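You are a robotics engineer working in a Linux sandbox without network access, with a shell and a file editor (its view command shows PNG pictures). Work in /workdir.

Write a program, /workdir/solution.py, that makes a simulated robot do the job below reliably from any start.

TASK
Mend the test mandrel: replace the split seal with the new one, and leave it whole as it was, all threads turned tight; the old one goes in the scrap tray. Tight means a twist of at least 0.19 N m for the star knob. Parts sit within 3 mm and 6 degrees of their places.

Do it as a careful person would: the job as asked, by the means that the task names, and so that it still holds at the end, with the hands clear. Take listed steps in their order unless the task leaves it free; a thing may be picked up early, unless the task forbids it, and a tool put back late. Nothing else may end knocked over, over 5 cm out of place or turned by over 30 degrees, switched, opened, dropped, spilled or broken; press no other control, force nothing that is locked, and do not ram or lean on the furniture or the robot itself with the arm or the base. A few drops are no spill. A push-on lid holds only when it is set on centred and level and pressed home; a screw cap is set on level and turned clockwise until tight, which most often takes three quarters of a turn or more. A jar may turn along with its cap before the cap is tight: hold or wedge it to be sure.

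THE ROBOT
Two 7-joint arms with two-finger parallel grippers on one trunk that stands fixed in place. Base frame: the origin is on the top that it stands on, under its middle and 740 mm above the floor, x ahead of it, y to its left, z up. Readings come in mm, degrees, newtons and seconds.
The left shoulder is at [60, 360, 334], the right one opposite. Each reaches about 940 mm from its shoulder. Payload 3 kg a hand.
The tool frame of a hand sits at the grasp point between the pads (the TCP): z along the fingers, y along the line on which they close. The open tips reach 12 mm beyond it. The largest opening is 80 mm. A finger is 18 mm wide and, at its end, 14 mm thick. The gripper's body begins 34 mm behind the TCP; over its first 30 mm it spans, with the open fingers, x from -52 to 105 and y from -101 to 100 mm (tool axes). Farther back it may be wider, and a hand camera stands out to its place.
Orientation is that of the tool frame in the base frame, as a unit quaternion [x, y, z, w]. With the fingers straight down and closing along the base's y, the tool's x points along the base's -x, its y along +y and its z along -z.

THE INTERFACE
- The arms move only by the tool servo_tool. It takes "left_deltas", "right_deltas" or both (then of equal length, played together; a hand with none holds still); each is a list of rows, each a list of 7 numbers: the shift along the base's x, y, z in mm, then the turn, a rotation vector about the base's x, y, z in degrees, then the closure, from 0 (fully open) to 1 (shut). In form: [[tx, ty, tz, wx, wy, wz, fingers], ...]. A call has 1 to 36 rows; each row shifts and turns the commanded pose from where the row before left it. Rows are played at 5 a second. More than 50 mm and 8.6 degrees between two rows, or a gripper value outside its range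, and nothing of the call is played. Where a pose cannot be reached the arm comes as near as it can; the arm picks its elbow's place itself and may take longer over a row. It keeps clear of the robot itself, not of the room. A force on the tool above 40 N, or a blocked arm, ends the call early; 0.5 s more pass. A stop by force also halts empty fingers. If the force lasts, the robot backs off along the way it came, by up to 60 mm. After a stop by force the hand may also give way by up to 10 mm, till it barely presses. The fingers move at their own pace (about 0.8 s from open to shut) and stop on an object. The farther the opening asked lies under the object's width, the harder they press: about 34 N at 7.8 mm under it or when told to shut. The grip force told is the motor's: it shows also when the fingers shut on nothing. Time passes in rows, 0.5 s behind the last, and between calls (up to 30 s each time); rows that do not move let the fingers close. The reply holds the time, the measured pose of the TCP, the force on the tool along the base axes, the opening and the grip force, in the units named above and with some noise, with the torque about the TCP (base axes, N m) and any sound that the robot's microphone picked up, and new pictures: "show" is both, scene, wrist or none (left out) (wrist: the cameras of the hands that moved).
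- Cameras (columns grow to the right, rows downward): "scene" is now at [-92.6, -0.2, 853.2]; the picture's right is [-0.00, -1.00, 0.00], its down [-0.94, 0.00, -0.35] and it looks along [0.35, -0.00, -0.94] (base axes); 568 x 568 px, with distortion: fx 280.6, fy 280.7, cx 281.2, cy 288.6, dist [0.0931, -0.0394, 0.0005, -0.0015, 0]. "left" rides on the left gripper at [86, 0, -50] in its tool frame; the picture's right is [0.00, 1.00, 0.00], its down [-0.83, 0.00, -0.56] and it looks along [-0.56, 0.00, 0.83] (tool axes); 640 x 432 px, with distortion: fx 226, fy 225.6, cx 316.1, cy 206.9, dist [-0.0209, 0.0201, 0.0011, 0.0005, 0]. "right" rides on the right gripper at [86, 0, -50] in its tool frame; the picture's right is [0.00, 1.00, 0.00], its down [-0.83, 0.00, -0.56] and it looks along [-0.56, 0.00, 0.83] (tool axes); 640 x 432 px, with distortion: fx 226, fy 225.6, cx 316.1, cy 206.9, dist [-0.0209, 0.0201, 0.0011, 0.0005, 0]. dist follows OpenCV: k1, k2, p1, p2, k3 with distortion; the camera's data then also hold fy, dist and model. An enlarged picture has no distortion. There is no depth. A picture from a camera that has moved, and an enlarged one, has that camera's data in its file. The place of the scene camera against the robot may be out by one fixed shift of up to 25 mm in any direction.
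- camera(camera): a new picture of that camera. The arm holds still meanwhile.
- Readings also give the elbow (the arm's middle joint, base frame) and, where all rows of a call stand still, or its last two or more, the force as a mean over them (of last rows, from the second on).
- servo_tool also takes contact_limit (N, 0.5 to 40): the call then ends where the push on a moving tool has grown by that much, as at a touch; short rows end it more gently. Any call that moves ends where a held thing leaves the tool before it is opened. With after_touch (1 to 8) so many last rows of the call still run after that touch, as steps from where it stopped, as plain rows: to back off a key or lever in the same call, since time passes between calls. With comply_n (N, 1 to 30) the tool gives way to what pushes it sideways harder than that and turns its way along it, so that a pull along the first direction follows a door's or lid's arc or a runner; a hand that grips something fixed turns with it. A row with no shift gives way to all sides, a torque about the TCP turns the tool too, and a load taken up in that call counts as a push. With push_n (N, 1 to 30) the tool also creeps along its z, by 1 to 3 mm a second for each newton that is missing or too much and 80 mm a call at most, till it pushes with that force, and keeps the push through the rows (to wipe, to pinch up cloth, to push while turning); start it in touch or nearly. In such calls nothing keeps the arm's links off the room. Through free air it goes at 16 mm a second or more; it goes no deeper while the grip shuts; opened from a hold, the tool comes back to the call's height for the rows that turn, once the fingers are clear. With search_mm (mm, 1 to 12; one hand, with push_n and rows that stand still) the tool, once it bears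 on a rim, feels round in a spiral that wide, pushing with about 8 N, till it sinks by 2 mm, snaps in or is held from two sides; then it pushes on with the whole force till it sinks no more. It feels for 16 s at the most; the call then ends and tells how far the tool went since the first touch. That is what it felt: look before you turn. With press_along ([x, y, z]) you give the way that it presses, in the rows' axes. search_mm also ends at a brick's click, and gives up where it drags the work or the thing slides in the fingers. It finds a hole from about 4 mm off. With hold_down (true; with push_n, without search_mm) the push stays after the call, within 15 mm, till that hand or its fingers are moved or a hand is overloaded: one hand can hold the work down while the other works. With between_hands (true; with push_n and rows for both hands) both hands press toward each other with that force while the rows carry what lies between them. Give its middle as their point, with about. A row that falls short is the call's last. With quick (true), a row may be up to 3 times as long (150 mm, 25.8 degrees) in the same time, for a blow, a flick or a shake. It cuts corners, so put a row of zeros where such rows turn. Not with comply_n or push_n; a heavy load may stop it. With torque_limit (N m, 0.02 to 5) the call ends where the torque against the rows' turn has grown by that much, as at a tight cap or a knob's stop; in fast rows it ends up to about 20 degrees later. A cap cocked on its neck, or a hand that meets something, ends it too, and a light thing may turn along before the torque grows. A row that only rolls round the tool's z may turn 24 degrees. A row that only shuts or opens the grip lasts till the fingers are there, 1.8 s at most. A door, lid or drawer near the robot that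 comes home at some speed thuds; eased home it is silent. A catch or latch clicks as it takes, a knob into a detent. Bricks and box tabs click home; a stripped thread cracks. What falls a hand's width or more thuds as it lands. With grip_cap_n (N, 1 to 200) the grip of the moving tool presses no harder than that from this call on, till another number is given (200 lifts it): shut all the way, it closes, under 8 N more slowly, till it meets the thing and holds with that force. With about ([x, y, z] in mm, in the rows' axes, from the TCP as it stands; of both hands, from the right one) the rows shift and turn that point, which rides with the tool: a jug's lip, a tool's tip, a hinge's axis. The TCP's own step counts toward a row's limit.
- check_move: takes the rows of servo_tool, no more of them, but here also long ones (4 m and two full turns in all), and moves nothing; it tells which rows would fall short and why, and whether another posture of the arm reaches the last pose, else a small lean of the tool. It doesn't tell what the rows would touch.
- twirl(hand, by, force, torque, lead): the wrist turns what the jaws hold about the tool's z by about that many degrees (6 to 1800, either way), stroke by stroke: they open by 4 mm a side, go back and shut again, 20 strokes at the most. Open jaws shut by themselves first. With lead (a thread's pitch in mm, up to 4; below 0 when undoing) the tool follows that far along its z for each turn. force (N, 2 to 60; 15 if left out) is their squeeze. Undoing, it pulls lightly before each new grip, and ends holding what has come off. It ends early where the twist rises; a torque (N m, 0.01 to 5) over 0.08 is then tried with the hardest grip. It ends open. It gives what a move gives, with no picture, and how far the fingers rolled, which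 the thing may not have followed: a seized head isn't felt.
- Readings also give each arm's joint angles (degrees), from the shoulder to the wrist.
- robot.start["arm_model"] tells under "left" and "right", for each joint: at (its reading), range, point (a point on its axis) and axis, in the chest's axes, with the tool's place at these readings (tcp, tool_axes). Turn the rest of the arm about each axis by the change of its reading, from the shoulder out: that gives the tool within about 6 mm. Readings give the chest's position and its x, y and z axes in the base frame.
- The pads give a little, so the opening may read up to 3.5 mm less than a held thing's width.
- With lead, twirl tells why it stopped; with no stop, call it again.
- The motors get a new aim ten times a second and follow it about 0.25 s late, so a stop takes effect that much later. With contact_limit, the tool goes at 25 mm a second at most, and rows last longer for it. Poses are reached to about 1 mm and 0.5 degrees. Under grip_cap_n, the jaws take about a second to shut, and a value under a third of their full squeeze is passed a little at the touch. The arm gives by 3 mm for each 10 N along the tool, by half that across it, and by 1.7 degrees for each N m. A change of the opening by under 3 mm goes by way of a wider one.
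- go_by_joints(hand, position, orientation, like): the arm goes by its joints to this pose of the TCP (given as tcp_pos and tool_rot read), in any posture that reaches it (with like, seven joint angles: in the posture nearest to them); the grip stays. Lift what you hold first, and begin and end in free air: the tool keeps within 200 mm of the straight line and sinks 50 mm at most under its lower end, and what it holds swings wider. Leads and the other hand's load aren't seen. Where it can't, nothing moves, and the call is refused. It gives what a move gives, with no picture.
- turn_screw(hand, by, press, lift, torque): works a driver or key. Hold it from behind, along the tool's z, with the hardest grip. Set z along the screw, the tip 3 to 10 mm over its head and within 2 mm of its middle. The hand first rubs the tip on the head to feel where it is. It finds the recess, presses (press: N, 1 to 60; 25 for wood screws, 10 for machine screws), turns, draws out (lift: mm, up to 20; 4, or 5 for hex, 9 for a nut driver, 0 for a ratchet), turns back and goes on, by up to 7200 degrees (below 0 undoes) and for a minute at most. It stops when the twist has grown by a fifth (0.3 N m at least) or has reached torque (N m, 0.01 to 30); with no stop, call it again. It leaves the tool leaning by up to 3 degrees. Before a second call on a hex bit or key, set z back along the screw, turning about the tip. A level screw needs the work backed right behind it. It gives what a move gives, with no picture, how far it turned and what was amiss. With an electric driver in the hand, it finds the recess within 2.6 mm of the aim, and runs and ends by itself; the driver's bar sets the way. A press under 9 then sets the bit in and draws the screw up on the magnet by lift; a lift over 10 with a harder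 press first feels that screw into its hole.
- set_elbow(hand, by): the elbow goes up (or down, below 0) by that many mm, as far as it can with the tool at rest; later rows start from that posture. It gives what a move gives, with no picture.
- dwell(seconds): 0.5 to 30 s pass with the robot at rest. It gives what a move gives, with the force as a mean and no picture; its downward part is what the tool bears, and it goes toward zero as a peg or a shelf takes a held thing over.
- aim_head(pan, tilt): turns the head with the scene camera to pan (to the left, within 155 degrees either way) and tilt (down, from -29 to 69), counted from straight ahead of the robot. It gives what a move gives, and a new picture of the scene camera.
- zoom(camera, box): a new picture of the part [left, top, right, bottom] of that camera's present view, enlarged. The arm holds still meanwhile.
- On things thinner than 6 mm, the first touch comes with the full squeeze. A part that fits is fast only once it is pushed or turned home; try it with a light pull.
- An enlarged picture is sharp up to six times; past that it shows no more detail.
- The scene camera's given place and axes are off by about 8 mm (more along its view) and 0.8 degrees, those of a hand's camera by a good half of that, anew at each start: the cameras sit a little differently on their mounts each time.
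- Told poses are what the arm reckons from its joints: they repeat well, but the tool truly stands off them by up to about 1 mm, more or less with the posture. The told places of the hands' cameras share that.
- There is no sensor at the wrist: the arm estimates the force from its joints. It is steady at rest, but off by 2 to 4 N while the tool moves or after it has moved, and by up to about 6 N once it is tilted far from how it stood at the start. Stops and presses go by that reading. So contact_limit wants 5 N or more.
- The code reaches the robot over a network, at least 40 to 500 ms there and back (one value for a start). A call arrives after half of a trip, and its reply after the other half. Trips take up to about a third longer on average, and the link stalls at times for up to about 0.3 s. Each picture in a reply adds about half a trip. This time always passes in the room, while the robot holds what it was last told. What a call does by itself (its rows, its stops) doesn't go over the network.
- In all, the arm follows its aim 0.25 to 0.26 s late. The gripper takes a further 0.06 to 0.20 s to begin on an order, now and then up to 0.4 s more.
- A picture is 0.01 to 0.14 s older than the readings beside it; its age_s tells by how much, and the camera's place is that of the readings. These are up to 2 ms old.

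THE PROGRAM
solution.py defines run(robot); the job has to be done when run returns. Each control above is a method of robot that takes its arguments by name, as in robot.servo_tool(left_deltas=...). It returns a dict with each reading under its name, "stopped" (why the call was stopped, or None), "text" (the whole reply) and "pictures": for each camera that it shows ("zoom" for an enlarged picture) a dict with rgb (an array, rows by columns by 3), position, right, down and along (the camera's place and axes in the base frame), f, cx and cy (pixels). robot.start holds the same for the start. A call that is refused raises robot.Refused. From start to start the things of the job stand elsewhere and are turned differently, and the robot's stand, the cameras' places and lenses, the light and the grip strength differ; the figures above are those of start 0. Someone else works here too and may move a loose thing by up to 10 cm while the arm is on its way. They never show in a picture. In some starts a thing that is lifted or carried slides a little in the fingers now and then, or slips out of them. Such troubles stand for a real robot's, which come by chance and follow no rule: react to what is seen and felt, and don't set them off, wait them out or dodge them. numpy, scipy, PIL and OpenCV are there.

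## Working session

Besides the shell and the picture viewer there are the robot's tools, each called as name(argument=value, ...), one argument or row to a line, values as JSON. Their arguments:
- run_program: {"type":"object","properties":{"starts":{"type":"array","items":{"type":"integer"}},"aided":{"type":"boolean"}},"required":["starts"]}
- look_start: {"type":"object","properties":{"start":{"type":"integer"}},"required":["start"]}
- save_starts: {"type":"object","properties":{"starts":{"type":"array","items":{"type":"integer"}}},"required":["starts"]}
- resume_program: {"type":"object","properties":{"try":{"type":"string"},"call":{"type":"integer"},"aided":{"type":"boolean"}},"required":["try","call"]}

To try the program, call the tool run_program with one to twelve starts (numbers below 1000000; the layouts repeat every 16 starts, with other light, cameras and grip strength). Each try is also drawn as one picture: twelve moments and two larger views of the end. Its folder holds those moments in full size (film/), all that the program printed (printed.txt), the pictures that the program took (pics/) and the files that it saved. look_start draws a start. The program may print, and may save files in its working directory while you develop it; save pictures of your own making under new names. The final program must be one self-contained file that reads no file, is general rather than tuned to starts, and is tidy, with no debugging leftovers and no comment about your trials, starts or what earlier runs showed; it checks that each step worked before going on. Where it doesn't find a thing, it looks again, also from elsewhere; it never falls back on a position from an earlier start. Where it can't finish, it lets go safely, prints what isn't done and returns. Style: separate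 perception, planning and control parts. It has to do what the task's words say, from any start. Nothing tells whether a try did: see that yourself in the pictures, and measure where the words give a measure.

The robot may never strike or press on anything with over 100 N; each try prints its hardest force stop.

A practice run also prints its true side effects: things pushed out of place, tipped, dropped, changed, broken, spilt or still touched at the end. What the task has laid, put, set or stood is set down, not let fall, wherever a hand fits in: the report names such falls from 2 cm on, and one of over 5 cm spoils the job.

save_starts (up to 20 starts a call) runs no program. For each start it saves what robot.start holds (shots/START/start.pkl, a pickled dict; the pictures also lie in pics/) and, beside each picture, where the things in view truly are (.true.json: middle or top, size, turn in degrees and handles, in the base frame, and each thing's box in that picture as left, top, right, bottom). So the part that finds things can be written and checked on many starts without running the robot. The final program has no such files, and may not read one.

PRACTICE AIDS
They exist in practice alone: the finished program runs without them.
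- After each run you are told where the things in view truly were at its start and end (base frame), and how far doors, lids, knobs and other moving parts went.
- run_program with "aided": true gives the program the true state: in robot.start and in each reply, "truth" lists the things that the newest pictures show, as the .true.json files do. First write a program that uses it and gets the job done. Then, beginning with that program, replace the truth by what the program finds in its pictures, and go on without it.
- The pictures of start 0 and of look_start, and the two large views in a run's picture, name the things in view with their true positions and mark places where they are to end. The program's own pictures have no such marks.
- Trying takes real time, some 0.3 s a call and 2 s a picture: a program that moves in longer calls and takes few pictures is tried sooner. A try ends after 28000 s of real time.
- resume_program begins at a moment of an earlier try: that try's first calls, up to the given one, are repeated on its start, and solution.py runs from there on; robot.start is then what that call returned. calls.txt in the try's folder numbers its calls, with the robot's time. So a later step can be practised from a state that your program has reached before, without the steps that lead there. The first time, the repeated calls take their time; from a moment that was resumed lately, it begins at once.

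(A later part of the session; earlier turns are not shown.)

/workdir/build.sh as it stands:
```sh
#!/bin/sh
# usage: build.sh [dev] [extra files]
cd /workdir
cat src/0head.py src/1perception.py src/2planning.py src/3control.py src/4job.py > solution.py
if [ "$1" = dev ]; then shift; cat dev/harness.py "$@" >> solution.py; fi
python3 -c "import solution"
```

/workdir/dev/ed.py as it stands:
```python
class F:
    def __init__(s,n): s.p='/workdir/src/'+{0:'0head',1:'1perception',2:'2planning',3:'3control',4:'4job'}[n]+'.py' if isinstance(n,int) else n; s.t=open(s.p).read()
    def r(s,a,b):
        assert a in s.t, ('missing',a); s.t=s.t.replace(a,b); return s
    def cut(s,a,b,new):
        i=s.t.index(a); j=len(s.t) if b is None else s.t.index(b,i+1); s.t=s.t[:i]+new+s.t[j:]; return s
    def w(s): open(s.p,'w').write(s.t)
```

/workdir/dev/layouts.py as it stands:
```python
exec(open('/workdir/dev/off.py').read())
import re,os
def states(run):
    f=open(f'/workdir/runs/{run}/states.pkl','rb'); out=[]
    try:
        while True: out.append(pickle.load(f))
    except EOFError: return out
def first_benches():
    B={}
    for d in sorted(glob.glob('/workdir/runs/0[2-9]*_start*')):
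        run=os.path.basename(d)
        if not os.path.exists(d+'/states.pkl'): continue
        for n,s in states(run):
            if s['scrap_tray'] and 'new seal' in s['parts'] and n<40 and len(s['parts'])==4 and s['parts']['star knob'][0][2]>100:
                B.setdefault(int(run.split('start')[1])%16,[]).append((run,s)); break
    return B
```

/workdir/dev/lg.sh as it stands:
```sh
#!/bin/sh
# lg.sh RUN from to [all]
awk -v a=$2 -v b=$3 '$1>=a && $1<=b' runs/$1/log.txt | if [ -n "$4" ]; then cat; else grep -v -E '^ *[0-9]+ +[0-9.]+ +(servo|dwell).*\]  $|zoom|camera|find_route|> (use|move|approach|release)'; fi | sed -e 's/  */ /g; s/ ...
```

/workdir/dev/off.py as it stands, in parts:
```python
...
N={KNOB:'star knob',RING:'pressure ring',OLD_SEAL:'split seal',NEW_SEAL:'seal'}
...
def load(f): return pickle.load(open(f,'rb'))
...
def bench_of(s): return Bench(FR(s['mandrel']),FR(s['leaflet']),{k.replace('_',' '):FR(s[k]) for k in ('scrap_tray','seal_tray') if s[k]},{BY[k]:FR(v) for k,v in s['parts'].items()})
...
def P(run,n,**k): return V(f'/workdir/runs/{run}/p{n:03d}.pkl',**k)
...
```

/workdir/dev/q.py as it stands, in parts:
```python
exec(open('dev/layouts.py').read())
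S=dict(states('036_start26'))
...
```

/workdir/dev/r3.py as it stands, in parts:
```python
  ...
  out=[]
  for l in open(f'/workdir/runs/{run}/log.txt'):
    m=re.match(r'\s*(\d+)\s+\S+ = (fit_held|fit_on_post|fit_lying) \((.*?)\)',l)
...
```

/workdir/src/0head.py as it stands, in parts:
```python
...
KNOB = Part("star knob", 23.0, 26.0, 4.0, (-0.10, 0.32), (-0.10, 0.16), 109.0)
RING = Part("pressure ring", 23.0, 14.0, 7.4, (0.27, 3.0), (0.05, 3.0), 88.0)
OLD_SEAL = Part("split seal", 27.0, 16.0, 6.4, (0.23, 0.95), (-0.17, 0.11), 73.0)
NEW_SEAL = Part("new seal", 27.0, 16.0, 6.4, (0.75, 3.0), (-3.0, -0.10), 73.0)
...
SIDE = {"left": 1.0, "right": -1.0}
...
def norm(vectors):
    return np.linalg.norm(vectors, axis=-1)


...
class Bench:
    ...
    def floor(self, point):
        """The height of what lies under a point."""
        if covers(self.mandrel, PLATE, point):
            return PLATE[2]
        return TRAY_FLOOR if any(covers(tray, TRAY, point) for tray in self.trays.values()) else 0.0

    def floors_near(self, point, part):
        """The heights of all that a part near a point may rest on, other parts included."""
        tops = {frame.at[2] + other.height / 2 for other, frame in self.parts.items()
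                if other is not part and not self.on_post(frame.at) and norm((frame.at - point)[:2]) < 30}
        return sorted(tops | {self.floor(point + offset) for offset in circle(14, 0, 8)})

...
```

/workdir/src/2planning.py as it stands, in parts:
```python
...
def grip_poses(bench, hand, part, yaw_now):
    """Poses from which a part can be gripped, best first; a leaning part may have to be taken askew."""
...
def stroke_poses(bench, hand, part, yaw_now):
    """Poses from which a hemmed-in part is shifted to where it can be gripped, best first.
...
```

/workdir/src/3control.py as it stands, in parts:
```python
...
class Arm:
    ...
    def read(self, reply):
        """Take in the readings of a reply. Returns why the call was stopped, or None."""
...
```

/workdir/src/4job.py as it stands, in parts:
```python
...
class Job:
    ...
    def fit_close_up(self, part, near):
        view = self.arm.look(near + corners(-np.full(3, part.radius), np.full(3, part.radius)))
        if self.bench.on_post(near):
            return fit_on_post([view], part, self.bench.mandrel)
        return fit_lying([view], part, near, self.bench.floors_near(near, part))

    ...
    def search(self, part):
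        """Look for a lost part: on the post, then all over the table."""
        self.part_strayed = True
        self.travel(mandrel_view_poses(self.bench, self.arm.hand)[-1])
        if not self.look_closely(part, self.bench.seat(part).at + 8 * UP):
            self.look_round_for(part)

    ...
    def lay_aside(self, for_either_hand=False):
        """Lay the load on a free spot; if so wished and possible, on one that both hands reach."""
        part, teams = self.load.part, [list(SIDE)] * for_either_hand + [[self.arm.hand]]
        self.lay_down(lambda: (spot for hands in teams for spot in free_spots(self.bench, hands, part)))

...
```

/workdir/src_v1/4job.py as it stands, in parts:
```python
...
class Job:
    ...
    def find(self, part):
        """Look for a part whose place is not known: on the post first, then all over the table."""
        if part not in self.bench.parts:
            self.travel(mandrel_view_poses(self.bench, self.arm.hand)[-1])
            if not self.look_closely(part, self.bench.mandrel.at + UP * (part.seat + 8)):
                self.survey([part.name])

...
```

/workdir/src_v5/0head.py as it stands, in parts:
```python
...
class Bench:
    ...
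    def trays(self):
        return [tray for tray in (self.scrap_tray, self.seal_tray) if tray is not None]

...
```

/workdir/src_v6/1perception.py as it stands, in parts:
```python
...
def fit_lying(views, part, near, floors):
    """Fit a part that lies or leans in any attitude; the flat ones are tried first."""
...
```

run_program(
  starts=[32,42,26,17,18,21,22,27,28,29,31,40],
  aided=true,
)

```text
start 32: the program ran to its end; ended at 632 s after 263 calls; force stops 0; side effects: none; picture: runs/037_start32/film.png
truly, at the start (base frame, mm): distance sleeve middle [195.0, 80.0, 45.0], turned -90.0 degrees; backing ring middle [195.0, 80.0, 60.0], turned -90.0 degrees; seal middle [67.0, 168.0, 8.0], turned 25.0 degrees; pressure ring middle [195.0, 80.0, 88.0], turned -90.0 degrees; star knob middle [195.0, 80.0, 109.0], turned -90.0 degrees; split seal middle [195.0, 80.0, 73.0], turned -90.0 degrees; scrap top [195.0, -170.0, 4.0], turned -90.0 degrees; mandrel leaflet middle [396.0, -28.0, 133.0], turned -92.0 degrees; seal tray middle [205.0, 320.0, 11.0], turned -90.0 degrees
truly, at the end (base frame, mm): distance sleeve middle [195.0, 80.0, 45.0], turned -92.0 degrees; backing ring middle [195.0, 80.0, 60.0], turned -93.0 degrees; seal middle [67.0, 168.0, 8.0], turned 25.0 degrees; pressure ring middle [291.0, 104.0, 8.0], turned 161.0 degrees; star knob middle [321.0, 292.0, 13.0], turned 110.0 degrees; split seal middle [195.0, 80.0, 73.0], turned -93.0 degrees; scrap top [195.0, -170.0, 4.0], turned -90.0 degrees; mandrel leaflet middle [407.0, -31.0, 133.0], turned -94.0 degrees; scrap tray middle [195.0, -170.0, 11.0], turned -90.0 degrees
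Trouble: the right arm was stopped: DROP pressure ring.
Trouble: the right arm was stopped: DROP pressure ring.
Trouble: no hand gets at the pressure ring.
Trouble: no hand gets at the pressure ring.
Trouble: no hand gets at the pressure ring.
Trouble: no hand gets at the pressure ring.
Trouble: no hand gets at the pressure ring.
Trouble: no hand gets at the pressure ring.
Trouble: no hand gets at the pressure ring.
Trouble: no hand gets at the pressure ring.
Not done: take off the pressure ring; lay the split seal in the scrap tray; fit the new seal; refit the pressure ring; screw the star knob on tight; see that the trays stand where they stood; see that the split seal still lies in the scrap tray.
calls 263 t 631.6 real 615

start 42: the program ran to its end; ended at 846 s after 283 calls; force stops 0; side effects: none; picture: runs/037_start42/film.png
truly, at the start (base frame, mm): seal middle [240.0, 307.0, 12.0], turned -93.0 degrees; pressure ring middle [195.0, 30.0, 88.0], turned -90.0 degrees; star knob middle [195.0, 30.0, 109.0], turned -90.0 degrees; split seal middle [195.0, 30.0, 73.0], turned -90.0 degrees; scrap top [195.0, -220.0, 4.0], turned -90.0 degrees; mandrel leaflet middle [393.0, -37.0, 133.0], turned -90.0 degrees; seal tray middle [266.0, 290.0, 11.0], turned -117.0 degrees
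truly, at the end (base frame, mm): seal middle [195.0, 30.0, 73.0], turned -101.0 degrees; pressure ring middle [195.0, 30.0, 88.0], turned 2.0 degrees; star knob middle [195.0, 30.0, 108.0], turned 177.0 degrees; split seal middle [192.0, -221.0, 12.0], turned -104.0 degrees; scrap top [195.0, -220.0, 4.0], turned -90.0 degrees; mandrel leaflet middle [396.0, -39.0, 133.0], turned -91.0 degrees; scrap tray middle [195.0, -220.0, 11.0], turned -90.0 degrees
Trouble: the right arm was stopped: DROP star knob.
Trouble: the right arm was stopped: DROP star knob.
The mandrel is mended.
calls 283 t 845.1 real 664

start 26: the program ran to its end; ended at 1080 s after 483 calls; force stops 0; side effects: tm split seal was dropped, not set down; picture: runs/037_start26/film.png
truly, at the start (base frame, mm): seal middle [240.0, 307.0, 12.0], turned -93.0 degrees; pressure ring middle [195.0, 30.0, 88.0], turned -90.0 degrees; star knob middle [195.0, 30.0, 109.0], turned -90.0 degrees; split seal middle [195.0, 30.0, 73.0], turned -90.0 degrees; scrap top [195.0, -220.0, 4.0], turned -90.0 degrees; mandrel leaflet middle [393.0, -37.0, 133.0], turned -90.0 degrees; seal tray middle [266.0, 290.0, 11.0], turned -117.0 degrees
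truly, at the end (base frame, mm): seal middle [195.0, 30.0, 73.0], turned 114.0 degrees; pressure ring middle [195.0, 30.0, 88.0], turned -148.0 degrees; star knob middle [195.0, 30.0, 109.0], turned -174.0 degrees; split seal middle [195.0, -224.0, 12.0], turned 83.0 degrees; scrap top [197.0, -223.0, 4.0], turned -90.0 degrees; mandrel leaflet middle [403.0, -35.0, 133.0], turned -92.0 degrees; scrap tray middle [197.0, -223.0, 11.0], turned -90.0 degrees
Trouble: the left arm was stopped: DROP split seal.
Trouble: the left arm was stopped: DROP split seal.
Trouble: the left arm was stopped: DROP split seal.
Trouble: the left arm was stopped: stopped in row 1 (left hand): the held thing left the tool; the commanded pose is now the measured one.
Trouble: the right arm was stopped: DROP new seal.
Trouble: the right arm was stopped: stopped in row 7 (right hand): the held thing left the tool; the commanded pose is now the measured one.
The mandrel is mended.
calls 483 t 1079.5 real 911

start 17: the program ran to its end; ended at 818 s after 261 calls; force stops 0; side effects: none; picture: runs/037_start17/film.png
truly, at the start (base frame, mm): distance sleeve middle [195.0, 80.0, 45.0], turned -90.0 degrees; backing ring middle [195.0, 80.0, 60.0], turned -90.0 degrees; seal middle [63.0, 134.0, 8.0], turned -10.0 degrees; pressure ring middle [195.0, 80.0, 88.0], turned -90.0 degrees; star knob middle [195.0, 80.0, 109.0], turned -90.0 degrees; split seal middle [195.0, 80.0, 73.0], turned -90.0 degrees; mandrel leaflet middle [447.0, 11.0, 133.0], turned -98.0 degrees; seal tray middle [205.0, 320.0, 11.0], turned -90.0 degrees
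truly, at the end (base frame, mm): distance sleeve middle [195.0, 80.0, 45.0], turned -90.0 degrees; backing ring middle [195.0, 80.0, 60.0], turned -90.0 degrees; seal middle [195.0, 80.0, 73.0], turned 101.0 degrees; pressure ring middle [195.0, 80.0, 88.0], turned -84.0 degrees; star knob middle [195.0, 80.0, 108.0], turned 127.0 degrees; split seal middle [192.0, -170.0, 12.0], turned -107.0 degrees; scrap top [195.0, -170.0, 4.0], turned -90.0 degrees; mandrel leaflet middle [447.0, 11.0, 133.0], turned -98.0 degrees; scrap tray middle [195.0, -170.0, 11.0], turned -90.0 degrees
Trouble: the star knob is not where it was.
The mandrel is mended.
calls 261 t 817.0 real 654

start 18: the program ran to its end; ended at 1082 s after 535 calls; force stops 0; side effects: none; picture: runs/037_start18/film.png
truly, at the start (base frame, mm): distance sleeve middle [195.0, 80.0, 45.0], turned -90.0 degrees; backing ring middle [195.0, 80.0, 60.0], turned -90.0 degrees; seal middle [334.0, 93.0, 8.0], turned -50.0 degrees; pressure ring middle [195.0, 80.0, 88.0], turned -90.0 degrees; star knob middle [195.0, 80.0, 109.0], turned -90.0 degrees; split seal middle [195.0, 80.0, 73.0], turned -90.0 degrees; scrap top [195.0, -170.0, 4.0], turned -90.0 degrees; mandrel leaflet middle [502.0, 197.0, 133.0], turned -94.0 degrees
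truly, at the end (base frame, mm): distance sleeve middle [195.0, 80.0, 45.0], turned -90.0 degrees; backing ring middle [195.0, 80.0, 60.0], turned -90.0 degrees; seal middle [195.0, 80.0, 73.0], turned 105.0 degrees; pressure ring middle [598.0, -335.0, 7.0], turned -69.0 degrees; star knob middle [291.0, 191.0, 13.0], turned -131.0 degrees; split seal middle [195.0, -171.0, 12.0], turned -107.0 degrees; scrap top [195.0, -170.0, 4.0], turned -90.0 degrees; scrap tray middle [195.0, -170.0, 11.0], turned -90.0 degrees
Trouble: the right arm was stopped: DROP pressure ring.
Trouble: the right arm was stopped: stopped in row 4 (right hand): the held thing left the tool; the commanded pose is now the measured one.
Trouble: the right arm was stopped: DROP pressure ring.
Trouble: the right arm was stopped: DROP pressure ring.
Trouble: the right arm was stopped: stopped in row 8 (right hand): the held thing left the tool; the commanded pose is now the measured one.
Trouble: the right arm was stopped: DROP pressure ring.
Trouble: no hand gets at the pressure ring.
Trouble: no hand gets at the pressure ring.
Trouble: no hand gets at the pressure ring.
Trouble: no hand gets at the pressure ring.
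Trouble: no hand gets at the pressure ring.
Trouble: no hand gets at the pressure ring.
Trouble: no hand gets at the pressure ring.
Not done: refit the pressure ring; screw the star knob on tight; see that the trays stand where they stood; see that the split seal still lies in the scrap tray.
calls 535 t 1081.8 real 945

start 21: the program ran to its end; ended at 1144 s after 417 calls; force stops 0; side effects: none; picture: runs/037_start21/film.png
truly, at the start (base frame, mm): seal middle [317.0, 205.0, 8.0], turned 48.0 degrees; pressure ring middle [195.0, 80.0, 88.0], turned -90.0 degrees; star knob middle [195.0, 80.0, 109.0], turned -90.0 degrees; split seal middle [195.0, 80.0, 73.0], turned -90.0 degrees; scrap top [195.0, -170.0, 4.0], turned -90.0 degrees; mandrel leaflet middle [481.0, 138.0, 133.0], turned -90.0 degrees
truly, at the end (base frame, mm): seal middle [195.0, 80.0, 73.0], turned 170.0 degrees; pressure ring middle [195.0, 80.0, 88.0], turned -85.0 degrees; star knob middle [195.0, 80.0, 109.0], turned -171.0 degrees; split seal middle [196.0, -170.0, 12.0], turned -111.0 degrees; scrap top [195.0, -170.0, 4.0], turned -90.0 degrees; mandrel leaflet middle [482.0, 138.0, 133.0], turned -90.0 degrees; scrap tray middle [195.0, -170.0, 11.0], turned -90.0 degrees
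Trouble: the right arm was stopped: DROP star knob.
Trouble: the right arm was stopped: DROP star knob.
Trouble: the right arm was stopped: DROP star knob.
Trouble: the right arm was stopped: DROP star knob.
Trouble: the star knob is not where it was.
The mandrel is mended.
calls 417 t 1142.8 real 979

start 22: the program ran to its end; ended at 932 s after 445 calls; force stops 0; side effects: tm split seal was dropped, not set down; picture: runs/037_start22/film.png
truly, at the start (base frame, mm): distance sleeve middle [195.0, 180.0, 45.0], turned -90.0 degrees; backing ring middle [195.0, 180.0, 60.0], turned -90.0 degrees; seal middle [49.0, 157.0, 8.0], turned -52.0 degrees; pressure ring middle [195.0, 180.0, 88.0], turned -90.0 degrees; star knob middle [195.0, 180.0, 109.0], turned -90.0 degrees; split seal middle [195.0, 180.0, 73.0], turned -90.0 degrees; scrap top [195.0, -70.0, 4.0], turned -90.0 degrees; mandrel leaflet middle [412.0, 282.0, 133.0], turned -83.0 degrees; seal tray middle [205.0, 420.0, 11.0], turned -90.0 degrees; scrap tray middle [195.0, -70.0, 11.0], turned -90.0 degrees
truly, at the end (base frame, mm): distance sleeve middle [195.0, 180.0, 45.0], turned -91.0 degrees; backing ring middle [195.0, 180.0, 60.0], turned -91.0 degrees; seal middle [195.0, 180.0, 73.0], turned 27.0 degrees; pressure ring middle [195.0, 180.0, 88.0], turned -56.0 degrees; star knob middle [176.0, 325.0, 23.0], turned 118.0 degrees; split seal middle [195.0, -72.0, 12.0], turned -98.0 degrees; scrap top [195.0, -70.0, 4.0], turned -90.0 degrees; scrap tray middle [195.0, -70.0, 11.0], turned -90.0 degrees
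Trouble: the right arm was stopped: DROP star knob.
Trouble: the right arm was stopped: DROP split seal.
Trouble: the right arm was stopped: DROP new seal.
Trouble: the right arm was stopped: DROP star knob.
Trouble: no hand gets at the star knob.
Trouble: no hand gets at the star knob.
Trouble: no hand gets at the star knob.
Trouble: no hand gets at the star knob.
Trouble: no hand gets at the star knob.
Trouble: no hand gets at the star knob.
Trouble: no hand gets at the star knob.
Trouble: no hand gets at the star knob.
Trouble: no hand gets at the star knob.
Not done: screw the star knob on tight; see that the trays stand where they stood; see that the split seal still lies in the scrap tray.
calls 445 t 932.3 real 925

start 27: the program ran to its end; ended at 929 s after 315 calls; force stops 0; side effects: none; picture: runs/037_start27/film.png
truly, at the start (base frame, mm): seal middle [81.0, 184.0, 12.0], turned -112.0 degrees; pressure ring middle [195.0, -20.0, 88.0], turned -90.0 degrees; star knob middle [195.0, -20.0, 109.0], turned -90.0 degrees; split seal middle [195.0, -20.0, 73.0], turned -90.0 degrees; scrap top [195.0, -270.0, 4.0], turned -90.0 degrees; mandrel leaflet middle [453.0, -133.0, 133.0], turned -101.0 degrees
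truly, at the end (base frame, mm): seal middle [195.0, -20.0, 73.0], turned -32.0 degrees; pressure ring middle [195.0, -20.0, 88.0], turned -90.0 degrees; star knob middle [195.0, -20.0, 109.0], turned -55.0 degrees; split seal middle [195.0, -274.0, 12.0], turned -113.0 degrees; scrap top [195.0, -270.0, 4.0], turned -90.0 degrees; mandrel leaflet middle [453.0, -133.0, 133.0], turned -101.0 degrees
Trouble: the right arm was stopped: DROP star knob.
The mandrel is mended.
calls 315 t 927.4 real 729

start 28: the program ran to its end; ended at 1909 s after 896 calls; force stops 0; side effects: tm split seal was dropped, not set down; picture: runs/037_start28/film.png
truly, at the start (base frame, mm): distance sleeve middle [195.0, -20.0, 45.0], turned -90.0 degrees; backing ring middle [195.0, -20.0, 60.0], turned -90.0 degrees; seal middle [33.0, 200.0, 8.0], turned -113.0 degrees; pressure ring middle [195.0, -20.0, 88.0], turned -90.0 degrees; star knob middle [195.0, -20.0, 109.0], turned -90.0 degrees; split seal middle [195.0, -20.0, 73.0], turned -90.0 degrees; scrap top [195.0, -270.0, 4.0], turned -90.0 degrees; mandrel leaflet middle [470.0, -69.0, 133.0], turned -82.0 degrees
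truly, at the end (base frame, mm): distance sleeve middle [195.0, -20.0, 45.0], turned -91.0 degrees; backing ring middle [195.0, -20.0, 60.0], turned -91.0 degrees; seal middle [195.0, -20.0, 73.0], turned -84.0 degrees; pressure ring middle [195.0, -20.0, 88.0], turned -90.0 degrees; star knob middle [195.0, -20.0, 109.0], turned -24.0 degrees; split seal middle [195.0, -272.0, 12.0], turned -136.0 degrees; scrap top [196.0, -270.0, 4.0], turned -90.0 degrees; mandrel leaflet middle [470.0, -69.0, 133.0], turned -82.0 degrees
Trouble: the right arm was stopped: DROP star knob.
Trouble: the left arm was stopped: DROP split seal.
Trouble: the right arm was stopped: DROP star knob.
Trouble: the right arm was stopped: DROP star knob.
Trouble: no hand gets the star knob to its place.
Trouble: no hand gets the star knob to its place.
Trouble: no hand gets the star knob to its place.
The mandrel is mended.
calls 896 t 1907.6 real 1621

start 29: the program ran to its end; ended at 1498 s after 640 calls; force stops 0; side effects: none; picture: runs/037_start29/film.png
truly, at the start (base frame, mm): distance sleeve middle [195.0, 80.0, 45.0], turned -90.0 degrees; backing ring middle [195.0, 80.0, 60.0], turned -90.0 degrees; seal middle [213.0, 327.0, 12.0], turned -115.0 degrees; pressure ring middle [195.0, 80.0, 88.0], turned -90.0 degrees; star knob middle [195.0, 80.0, 109.0], turned -90.0 degrees; split seal middle [195.0, 80.0, 73.0], turned -90.0 degrees; mandrel leaflet middle [483.0, 173.0, 133.0], turned -89.0 degrees; seal tray middle [252.0, 336.0, 11.0], turned -105.0 degrees
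truly, at the end (base frame, mm): distance sleeve middle [195.0, 80.0, 45.0], turned -90.0 degrees; backing ring middle [195.0, 80.0, 60.0], turned -90.0 degrees; seal middle [195.0, 80.0, 73.0], turned -155.0 degrees; pressure ring middle [195.0, 80.0, 88.0], turned 61.0 degrees; star knob middle [195.0, 80.0, 109.0], turned -175.0 degrees; split seal middle [197.0, -170.0, 12.0], turned -107.0 degrees; scrap top [195.0, -170.0, 4.0], turned -90.0 degrees; scrap tray middle [195.0, -170.0, 11.0], turned -90.0 degrees; mandrel leaflet middle [483.0, 174.0, 133.0], turned -89.0 degrees
Trouble: the right arm was stopped: DROP star knob.
Trouble: no hand gets at the star knob.
Trouble: the right arm was stopped: stopped in row 1 (right hand): the held thing left the tool; the commanded pose is now the measured one.
Trouble: the right arm was stopped: DROP star knob.
Trouble: the right arm was stopped: DROP pressure ring.
Trouble: the pressure ring is not where it was.
Trouble: the right arm was stopped: DROP pressure ring.
The mandrel is mended.
calls 640 t 1496.2 real 1336

start 31: the program ran to its end; ended at 957 s after 378 calls; force stops 0; side effects: none; picture: runs/037_start31/film.png
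truly, at the start (base frame, mm): distance sleeve middle [195.0, 80.0, 45.0], turned -90.0 degrees; backing ring middle [195.0, 80.0, 60.0], turned -90.0 degrees; seal middle [98.0, 189.0, 8.0], turned 22.0 degrees; pressure ring middle [195.0, 80.0, 88.0], turned -90.0 degrees; star knob middle [195.0, 80.0, 109.0], turned -90.0 degrees; split seal middle [195.0, 80.0, 73.0], turned -90.0 degrees; scrap top [195.0, -170.0, 4.0], turned -90.0 degrees; mandrel leaflet middle [462.0, 86.0, 133.0], turned -93.0 degrees
truly, at the end (base frame, mm): distance sleeve middle [195.0, 80.0, 45.0], turned -90.0 degrees; backing ring middle [195.0, 80.0, 60.0], turned -90.0 degrees; seal middle [195.0, 80.0, 73.0], turned 44.0 degrees; pressure ring middle [195.0, 80.0, 88.0], turned -90.0 degrees; star knob middle [195.0, 80.0, 109.0], turned -115.0 degrees; split seal middle [191.0, -169.0, 12.0], turned -107.0 degrees; scrap top [195.0, -170.0, 4.0], turned -90.0 degrees; mandrel leaflet middle [462.0, 86.0, 133.0], turned -93.0 degrees; scrap tray middle [195.0, -170.0, 11.0], turned -90.0 degrees
Trouble: the right arm was stopped: DROP star knob.
Trouble: the star knob did not come along.
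Trouble: the right arm was stopped: DROP new seal.
Trouble: the right arm was stopped: DROP star knob.
The mandrel is mended.
calls 378 t 956.0 real 760

start 40: the program ran to its end; ended at 940 s after 351 calls; force stops 0; side effects: none; picture: runs/037_start40/film.png
truly, at the start (base frame, mm): distance sleeve middle [195.0, -20.0, 45.0], turned -90.0 degrees; backing ring middle [195.0, -20.0, 60.0], turned -90.0 degrees; seal middle [177.0, 173.0, 12.0], turned 152.0 degrees; pressure ring middle [195.0, -20.0, 88.0], turned -90.0 degrees; star knob middle [195.0, -20.0, 109.0], turned -90.0 degrees; split seal middle [195.0, -20.0, 73.0], turned -90.0 degrees; mandrel leaflet middle [465.0, 21.0, 133.0], turned -86.0 degrees; scrap tray middle [195.0, -270.0, 11.0], turned -90.0 degrees
truly, at the end (base frame, mm): distance sleeve middle [195.0, -20.0, 45.0], turned -90.0 degrees; backing ring middle [195.0, -20.0, 60.0], turned -90.0 degrees; seal middle [195.0, -20.0, 73.0], turned -98.0 degrees; pressure ring middle [195.0, -20.0, 88.0], turned -42.0 degrees; star knob middle [195.0, -20.0, 109.0], turned -97.0 degrees; split seal middle [192.0, -272.0, 12.0], turned -113.0 degrees; scrap top [195.0, -270.0, 4.0], turned -90.0 degrees; mandrel leaflet middle [465.0, 21.0, 133.0], turned -86.0 degrees
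Trouble: the right arm was stopped: DROP pressure ring.
Trouble: the right arm was stopped: DROP pressure ring.
Trouble: the right arm was stopped: stopped in row 7 (right hand): the held thing left the tool; the commanded pose is now the measured one.
The mandrel is mended.
calls 351 t 939.1 real 719
```

```bash
cd /workdir && cat > dev/why.py <<'E'
exec(open('dev/layouts.py').read())
import collections
for run,name in zip(sys.argv[1::2],sys.argv[2::2]):
    part={'k':KNOB,'r':RING,'o':OLD_SEAL,'n':NEW_SEAL}[name]
    L=open(f'runs/{run}/log.txt').read().split('\n')
    i=max(k for k,l in enumerate(L) if '! pick no hand gets at' in l); j=max(k for k in range(i) if '> pick' in L[k])
    fit=[l for l in L[:j] if 'fit_lying' in l and part.name in l][-1]
    n=int(L[j].split()[0]); print(run,n,re.sub(' +',' ',fit))
    print(collections.Counter(re.sub(r'.*\(row \d+: |short by.*','',l)[:60] for l in L[j:i] if 'check ' in l), [re.sub(' +',' ',l) for l in L[j:i] if ' ! ' in l])
    S=dict(states(run)); later=[m for m in S if n<m<=int(L[i].split()[0])]
    b=bench_of(S[later[0] if later else max(m for m in S if m<=n)])
    if part not in b.parts:
        v=P(run,int(fit.split()[0])); at=np.array(v.T[N[part]]['centre'],float); b.parts[part]=fit_lying([v],part,at,b.floors_near(at,part))[0]
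    print(' leaflet',b.leaflet.at,b.leaflet.heading,{k:t.at for k,t in b.trays.items()},b.parts[part].at,b.parts[part].axis)
    for h in SIDE: print(' ',h,'grips',[p[2:].round().tolist() for p in grip_poses(b,h,part,0)][:8],'strokes',len(stroke_poses(b,h,part,0)))
E
python3 dev/why.py 037_start18 r 037_start32 r 037_start22 k
```

```text
037_start18 531  531 1071.7 = fit_lying (pressure ring) (<[ 597.4 -334.9 7.5] tilt 1.9 head -91>, 0.97) TRUE [598.0, -335.0, 7.0] tilt 0
Counter() []
 leaflet [404.8 202.5   0. ] -4.000000000000001 {'scrap tray': array([ 194.2, -171.2,    0. ]), 'seal tray': array([204.4, 316.4,   0. ])} [ 597.93 -335.96    7.01] [-0.  0.  1.]
  left grips [] strokes 0
  right grips [] strokes 0
037_start32 261  261 624.2 = fit_lying (pressure ring) (<[290.7 101.7 7. ] tilt 0.0 head 2>, 0.97) TRUE [291.0, 104.0, 8.0] tilt 177
Counter() []
 leaflet [309.  -25.5   0. ] -4.4 {'scrap tray': array([ 194.2, -172.4,    0. ]), 'seal tray': array([202.8, 315.4,   0. ])} [290.68 101.66   7.  ] [0. 0. 1.]
  left grips [] strokes 0
  right grips [] strokes 0
037_start22 443  443 921.7 = fit_lying (star knob) (<[172.6 330.5 21.1] tilt 89.3 head -60>, 0.88) TRUE [176.0, 325.0, 23.0] tilt 90
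Counter() [' 443 921.7 ! find_route the right hand finds no way to its goal', ' 443 921.7 ! approach the right hand finds no way to its goal', ' 443 921.7 ! slide_clear the right hand finds no way to its goal']
 leaflet [313.9 273.1   0. ] 8.000000000000002 {'scrap tray': array([194.6, -68.2,   0. ]), 'seal tray': array([201. , 423.2,   0. ])} [173.66 327.21  25.1 ] [-0.93 -0.23 -0.3 ]
  left grips [] strokes 0
  right grips [] strokes 1
```

```bash
cd /workdir && n=$(grep INJECTED runs/037_start28/log.txt | tail -1 | awk '{print $1}'); awk -v n=$n '$1>n' runs/037_start28/log.txt | grep -E "= approach|fit_held|! (lower|turn_over|move)" | sed -e 's/  */ /g; s/(star knob[^)]*)//; s/world.*TRUE/TRUE/' | cut -c1-130 | head -24
```

```text
 295 706.1 ! move the right arm was stopped: DROP star knob
 352 824.9 = approach  [134.2 130.7 17.2 248.2 10. ] TRUE [133.0, 128.0, 23.0] tilt 146
 360 836.0 = fit_held  (<[ 1.7 0.2 -6.9] tilt 25.3 head -116>, 0.89) TRUE [133.0, 128.0, 65.0] tilt 146
 360 836.0 ! turn_over the star knob cannot be passed on as it is held
 366 850.3 = fit_held  (<[ 0.7 -0.6 -6.5] tilt 24.8 head -117>, 0.93) TRUE [302.0, 30.0, 64.0] tilt 166
 389 900.8 = approach  [297.3 28.6 15. -9.4 10. ] TRUE [297.0, 28.0, 13.0] tilt 180
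 396 911.6 = fit_held  (<[ 0.2 -0.6 2.2] tilt 9.6 head 138>, 0.96) TRUE [297.0, 29.0, 55.0] tilt 180
 396 911.6 ! turn_over the star knob cannot be passed on as it is held
 401 917.4 = fit_held  (<[0.3 0.2 2. ] tilt 9.6 head 138>, 0.96) TRUE [300.0, 31.0, 55.0] tilt 180
 412 936.0 = approach  [299.9 29.9 15. -9. 10. ] TRUE [300.0, 30.0, 13.0] tilt 180
 418 945.7 = fit_held  (<[ 0. -0.2 1.8] tilt 9.4 head -162>, 0.95) TRUE [300.0, 30.0, 55.0] tilt 180
 418 945.7 ! turn_over the star knob cannot be passed on as it is held
 423 951.6 = fit_held  (<[ 0.2 -0.1 1.9] tilt 9.3 head -162>, 0.93) TRUE [300.0, 30.0, 55.0] tilt 179
 434 971.5 = approach  [300.9 30.2 15. -8.8 10. ] TRUE [301.0, 30.0, 13.0] tilt 180
 440 981.1 = fit_held  (<[-0.3 -0.2 1.7] tilt 10.1 head 137>, 0.98) TRUE [301.0, 30.0, 56.0] tilt 180
 440 981.1 ! turn_over the star knob cannot be passed on as it is held
 445 987.6 = fit_held  (<[0.1 0.1 1.6] tilt 10.1 head 137>, 0.96) TRUE [300.0, 30.0, 55.0] tilt 180
 456 1005.7 = approach  [299.7 29.9 14.9 -9. 10. ] TRUE [299.0, 30.0, 13.0] tilt 180
 462 1015.3 = fit_held  (<[-0.2 0.2 1.9] tilt 10.0 head -163>, 0.96) TRUE [299.0, 30.0, 56.0] tilt 180
 462 1015.3 ! turn_over the star knob cannot be passed on as it is held
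 467 1021.7 = fit_held  (<[-0. 0.1 1.7] tilt 10.1 head -162>, 0.94) TRUE [300.0, 30.0, 56.0] tilt 180
 473 1030.5 ! move no hand gets the star knob to its place
 488 1060.5 = approach  [299.9 29.9 15. -9. 10. ] TRUE [300.0, 30.0, 14.0] tilt 180
 495 1071.1 = fit_held  (<[-0.9 -0.2 2.8] tilt 9.7 head -163>, 1.00) TRUE [300.0, 29.0, 55.0] tilt 180
```

```bash
cd /workdir && python3 - <<'E'
exec(open('/workdir/dev/ed.py').read())
F(0).r('''    parts: dict = field(default_factory=dict)  # Part -> Frame, for those that are not held
''','''    parts: dict = field(default_factory=dict)  # Part -> Frame, for those that are not held
    tried: list = field(default_factory=list)  # (Part, place) where it was laid to be gripped anew
''').r('''    @property
    def width(self):
''','''    @property
    def passable(self):
        """Whether it lies square enough for the other hand to take it."""
        return abs(self.level_pitch) < 8 and not self.askew

    @property
    def width(self):
''').w()
F(2).r('''        awkwardness = abs(load.level_pitch) / 2 + 40 * load.upturned + min(8 * load.roll, 100)
''','''        awkwardness = abs(load.level_pitch) / 2 + min(8 * load.roll, 100)
        if load.upturned:
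            awkwardness += 40 if load.passable else 80
''').r('''    return (norm(spot - bench.mandrel.at) + 2 * folded + 1.5 * cramped + 20 * max(0, 22 - gap)
            + 200 * (bench.floor(spot) > 0))''','''    tries = sum(other is part and norm((place - spot)[:2]) < 40 for other, place in bench.tried)
    return (norm(spot - bench.mandrel.at) + 2 * folded + 1.5 * cramped + 20 * max(0, 22 - gap)
            + 200 * (bench.floor(spot) > 0) + 150 * tries)''').w()
F(4).r('''        if abs(self.load.level_pitch) > 8 or self.load.askew or not taker.calibrated:''','''        if not (self.load.passable and taker.calibrated):''').r('''                    self.lay_aside(for_either_hand=True)
''','''                    self.lay_aside(for_either_hand=True)
                    self.bench.tried.append((part, self.bench.parts[part].at))
''').w()
E
awk 'length>108' src/*.py; python3 dev/mkresume.py 037_start28 373 6; ./build.sh dev dev/res.py; W=120 dev/lg.sh 037_start28 369 375 all
```

```text
 369 856.5 servo r 1 [300.1 31.4 15. ] [-6.5 -10.1 0.2] F [0.4 -0.5 0.7] Tz 0.24 w 52.9 0.0 q [63 27 -8 142 -39 9 102] 
 370 858.0 servo r 4 [300.4 31.3 56.9] [-6.5 -10.2 0.2] F [0.2 -0.1 -1.8] Tz 0.0 w 52.9 0.0 q [60 19 -3 145 -35 14 96] 
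 371 859.2 servo r 1 [300.4 31.2 57. ] [-6.5 -10.2 0.2] F [-0.5 0.6 -1.2] Tz 0.0 w 80.0 0.1 q [60 19 -3 145 -34 14 96] 
 372 859.2 zoom {'camera': 'right', 'box': [226, 157, 387, 327]}
 372 859.2 = fit_lying (star knob) (<[296.7 34.8 16.7] tilt 25.5 head 16>, 0.55) TRUE [297.0, 28.0, 13.0] tilt 180
 374 865.5 servo r 14 [300.5 30.9 149.7] [63.3 -9.9 0.4] F [-0.3 0.2 0.6] Tz 0.13 w 80.0 0.2 q [50 2 9 152 3 16 -8] 
 375 865.5 zoom {'camera': 'right', 'box': [252, 80, 373, 215]}
 375 865.5 = fit_lying (star knob) (<[297.4 28.7 12.9] tilt 180.0 head 32>, 0.87) TRUE [297.0, 28.0, 13.0] tilt 180
```

```bash
cd /workdir && python3 dev/mkresume.py 037_start28 377 6; ./build.sh dev dev/res.py; W=120 dev/lg.sh 037_start28 376 378 all
```

```text
 377 869.9 servo r 14 [299.9 30.8 57.3] [-6.7 -10. 0.2] F [0.1 -0.2 0.4] Tz 0.25 w 80.0 0.1 q [56 19 0 145 -36 15 98] 
 377 869.9 > pick (star knob, [195.6 -20. 109. ])
 377 869.9 > use (left)
 377 869.9 > withdraw ()
```

resume_program(
  try="037_start28",
  call=377,
)

```text
start 28: the program ran to its end; ended at 1339 s after 169 calls; force stops 0; side effects: tm split seal was dropped, not set down; picture: runs/038_start28/film.png
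truly, at the start (base frame, mm): distance sleeve middle [195.0, -20.0, 45.0], turned -90.0 degrees; backing ring middle [195.0, -20.0, 60.0], turned -90.0 degrees; seal middle [33.0, 200.0, 8.0], turned -113.0 degrees; pressure ring middle [195.0, -20.0, 88.0], turned -90.0 degrees; star knob middle [195.0, -20.0, 109.0], turned -90.0 degrees; split seal middle [195.0, -20.0, 73.0], turned -90.0 degrees; scrap top [195.0, -270.0, 4.0], turned -90.0 degrees; mandrel leaflet middle [470.0, -69.0, 133.0], turned -82.0 degrees
truly, at the end (base frame, mm): distance sleeve middle [195.0, -20.0, 45.0], turned -91.0 degrees; backing ring middle [195.0, -20.0, 60.0], turned -91.0 degrees; seal middle [195.0, -20.0, 73.0], turned -84.0 degrees; pressure ring middle [195.0, -20.0, 88.0], turned -90.0 degrees; star knob middle [195.0, -20.0, 109.0], turned -24.0 degrees; split seal middle [195.0, -272.0, 12.0], turned -136.0 degrees; scrap top [196.0, -270.0, 4.0], turned -90.0 degrees; mandrel leaflet middle [470.0, -69.0, 133.0], turned -82.0 degrees
The mandrel is mended.
calls 169 t 1337.0 real 309
```

```bash
cd /workdir && ls runs/033_start116 | grep -v pkl; python3 - <<'E'
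import glob,re
for f in sorted(glob.glob('runs/0[23]*/log.txt')):
    L=open(f).read().split('\n'); cur=None
    for i,l in enumerate(L):
        m=re.search(r'> move \(([a-z ]+),',l)
        if m: cur=m.group(1)
        if cur=='split seal' and ' ! move' in l and re.search('left the|come along|DROP',l):
            nxt=next((x for x in L[i:] if 'fit_lying (split' in x and float(re.search(r'>, ([\d.]+)',x).group(1))>.75),'')
            prev=next(x for x in L[i::-1] if ' servo ' in x)
            print(f[5:-8],'INJ' if 'DROP' in l else 'NAT',re.search(r'\[[^\]]*\]',prev).group(0),'->',re.sub(' +',' ',nxt[nxt.find('<'):nxt.find(' head')]))
E
```

```text
calls.txt
film
film.png
log.txt
pics
printed.txt
solution.py
022_start11 NAT [ 195.  -236.6  143.4] -> <[ 210.9 -165.2 8. ] tilt 0.0
026_start10 INJ [ 194.5 -113.1  144. ] -> <[109.7 -6.7 15.9] tilt 17.8
026_start15 INJ [195.    8.7 143.8] -> <[ 194.5 -171. 12. ] tilt 0.0
026_start4 INJ [194.4  74.3 146. ] -> <[193.4 -64. 12. ] tilt 0.0
026_start6 INJ [195.5 -33.7 145.3] -> <[194. 54.3 24.6] tilt 45.8
026_start7 INJ [ 194.3 -170.1  143.7] -> <[ 197.4 -168.2 12.1] tilt 0.0
028_start13 INJ [193.5 -27.3 143.9] -> <[186.3 -0.9 23.7] tilt 34.8
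028_start13 INJ [ 187. -133.  146.] -> <[196.4 -37.1 8.1] tilt 0.0
028_start8 INJ [ 193.3 -199.8  143.1] -> <[ 198.8 -123.6 8.1] tilt 0.0
028_start8 INJ [ 196.3 -272.3  144.9] -> <[ 197.5 -253.7 12. ] tilt 0.0
028_start8 INJ [ 197.1 -254.5  145.2] -> <[ 198.7 -253.1 12. ] tilt 0.0
030_start35 INJ [194.2 -98.3 146.5] -> <[221.7 -27.5 22. ] tilt 0.0
030_start37 INJ [195.9 -98.2 145.7] -> <[195.4 -26.5 8.1] tilt 0.0
030_start39 INJ [ 193.1 -178.2  145.9] -> <[191.5 -94.4 28.7] tilt 49.9
030_start41 INJ [195.3   8.9 144.9] -> <[ 196.6 -170.3 12. ] tilt 0.0
030_start42 INJ [ 194.1 -219.7  144.6] -> <[ 205.2 -104.5 25.5] tilt 48.8
030_start42 INJ [ 225.6 -157.9  145.7] -> <[ 221.7 -162.4 23. ] tilt 26.6
030_start42 INJ [ 193.6 -219.3  145.9] -> <[ 194.3 -210.5 12. ] tilt 0.0
031_start131 NAT [196.4  81.  138.8] -> <[ 194.9 -169. 12. ] tilt 0.1
035_start2 INJ [ 196.9 -171.4  143.8] -> <[ 199.3 -159.9 12. ] tilt 0.0
035_start2 INJ [ 192.9 -170.9  145.2] -> <[ 200.2 -166.5 12. ] tilt 0.0
035_start8 INJ [195.  -91.8 144.4] -> <[ 196.4 -271.6 12. ] tilt 0.0
036_start24 INJ [ 195.3 -126.   144.2] -> <[ 82.2 -217.5 8. ] tilt 0.0
036_start24 INJ [ 194.4 -109.8  145.1] -> <[ 82.2 -217.5 8. ] tilt 0.0
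036_start9 INJ [194.6 -99.8 144.4] -> <[194.7 45. 42. ] tilt 89.6
037_start22 INJ [194.7 -70.3 145.5] -> <[205.7 -59.1 12. ] tilt 0.0
037_start26 INJ [ 195.6 -217.3  145.5] -> <[ 190.9 -196.4 12.1] tilt 0.0
037_start26 INJ [ 191.9 -196.3  144.7] -> <[ 191.4 -195.5 12. ] tilt 0.0
037_start26 INJ [ 194.3 -232.3  144.8] -> <[ 190.3 -245.1 12.1] tilt 0.0
037_start26 NAT [ 195.4 -221.2  143.8] -> <[ 202.2 -231.1 12.1] tilt 0.0
037_start28 INJ [ 196.6 -269.8  144.3] -> <[ 197.6 -241.4 12. ] tilt 0.1
```

```bash
cd /workdir && rm -rf src_v7 && cp -r src src_v7 && ./build.sh && wc -l solution.py && awk 'length>108' solution.py; grep -n -i -E "truth|pickle|open\(|debug|trial run|start [0-9]|earlier|_log|TODO|print\(" solution.py; python3 - <<'E'
import ast,re
s=open('/workdir/solution.py').read(); t=ast.parse(s)
names=set()
for n in ast.walk(t):
    if isinstance(n,(ast.FunctionDef,ast.ClassDef)): names.add(n.name)
for n in t.body:
    if isinstance(n,ast.Assign):
        for x in ast.walk(n.targets[0]):
            if isinstance(x,ast.Name): names.add(x.id)
    if isinstance(n,(ast.Import,ast.ImportFrom)):
        for a in n.names: names.add(a.asname or a.name)
print('unused:',[n for n in names if len(re.findall(r'\b'+n+r'\b',s))<2])
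E
md5sum solution.py
```

```text
2006 solution.py
1969:                print(f"Trouble: {trouble}.")
2006:    print(f"Not done: {'; '.join(name for name, _ in steps)}." if steps else "The mandrel is mended.")
unused: ['__mul__', 'run']
2bc6f7aa361cef72079fd65dd904285f  solution.py
```

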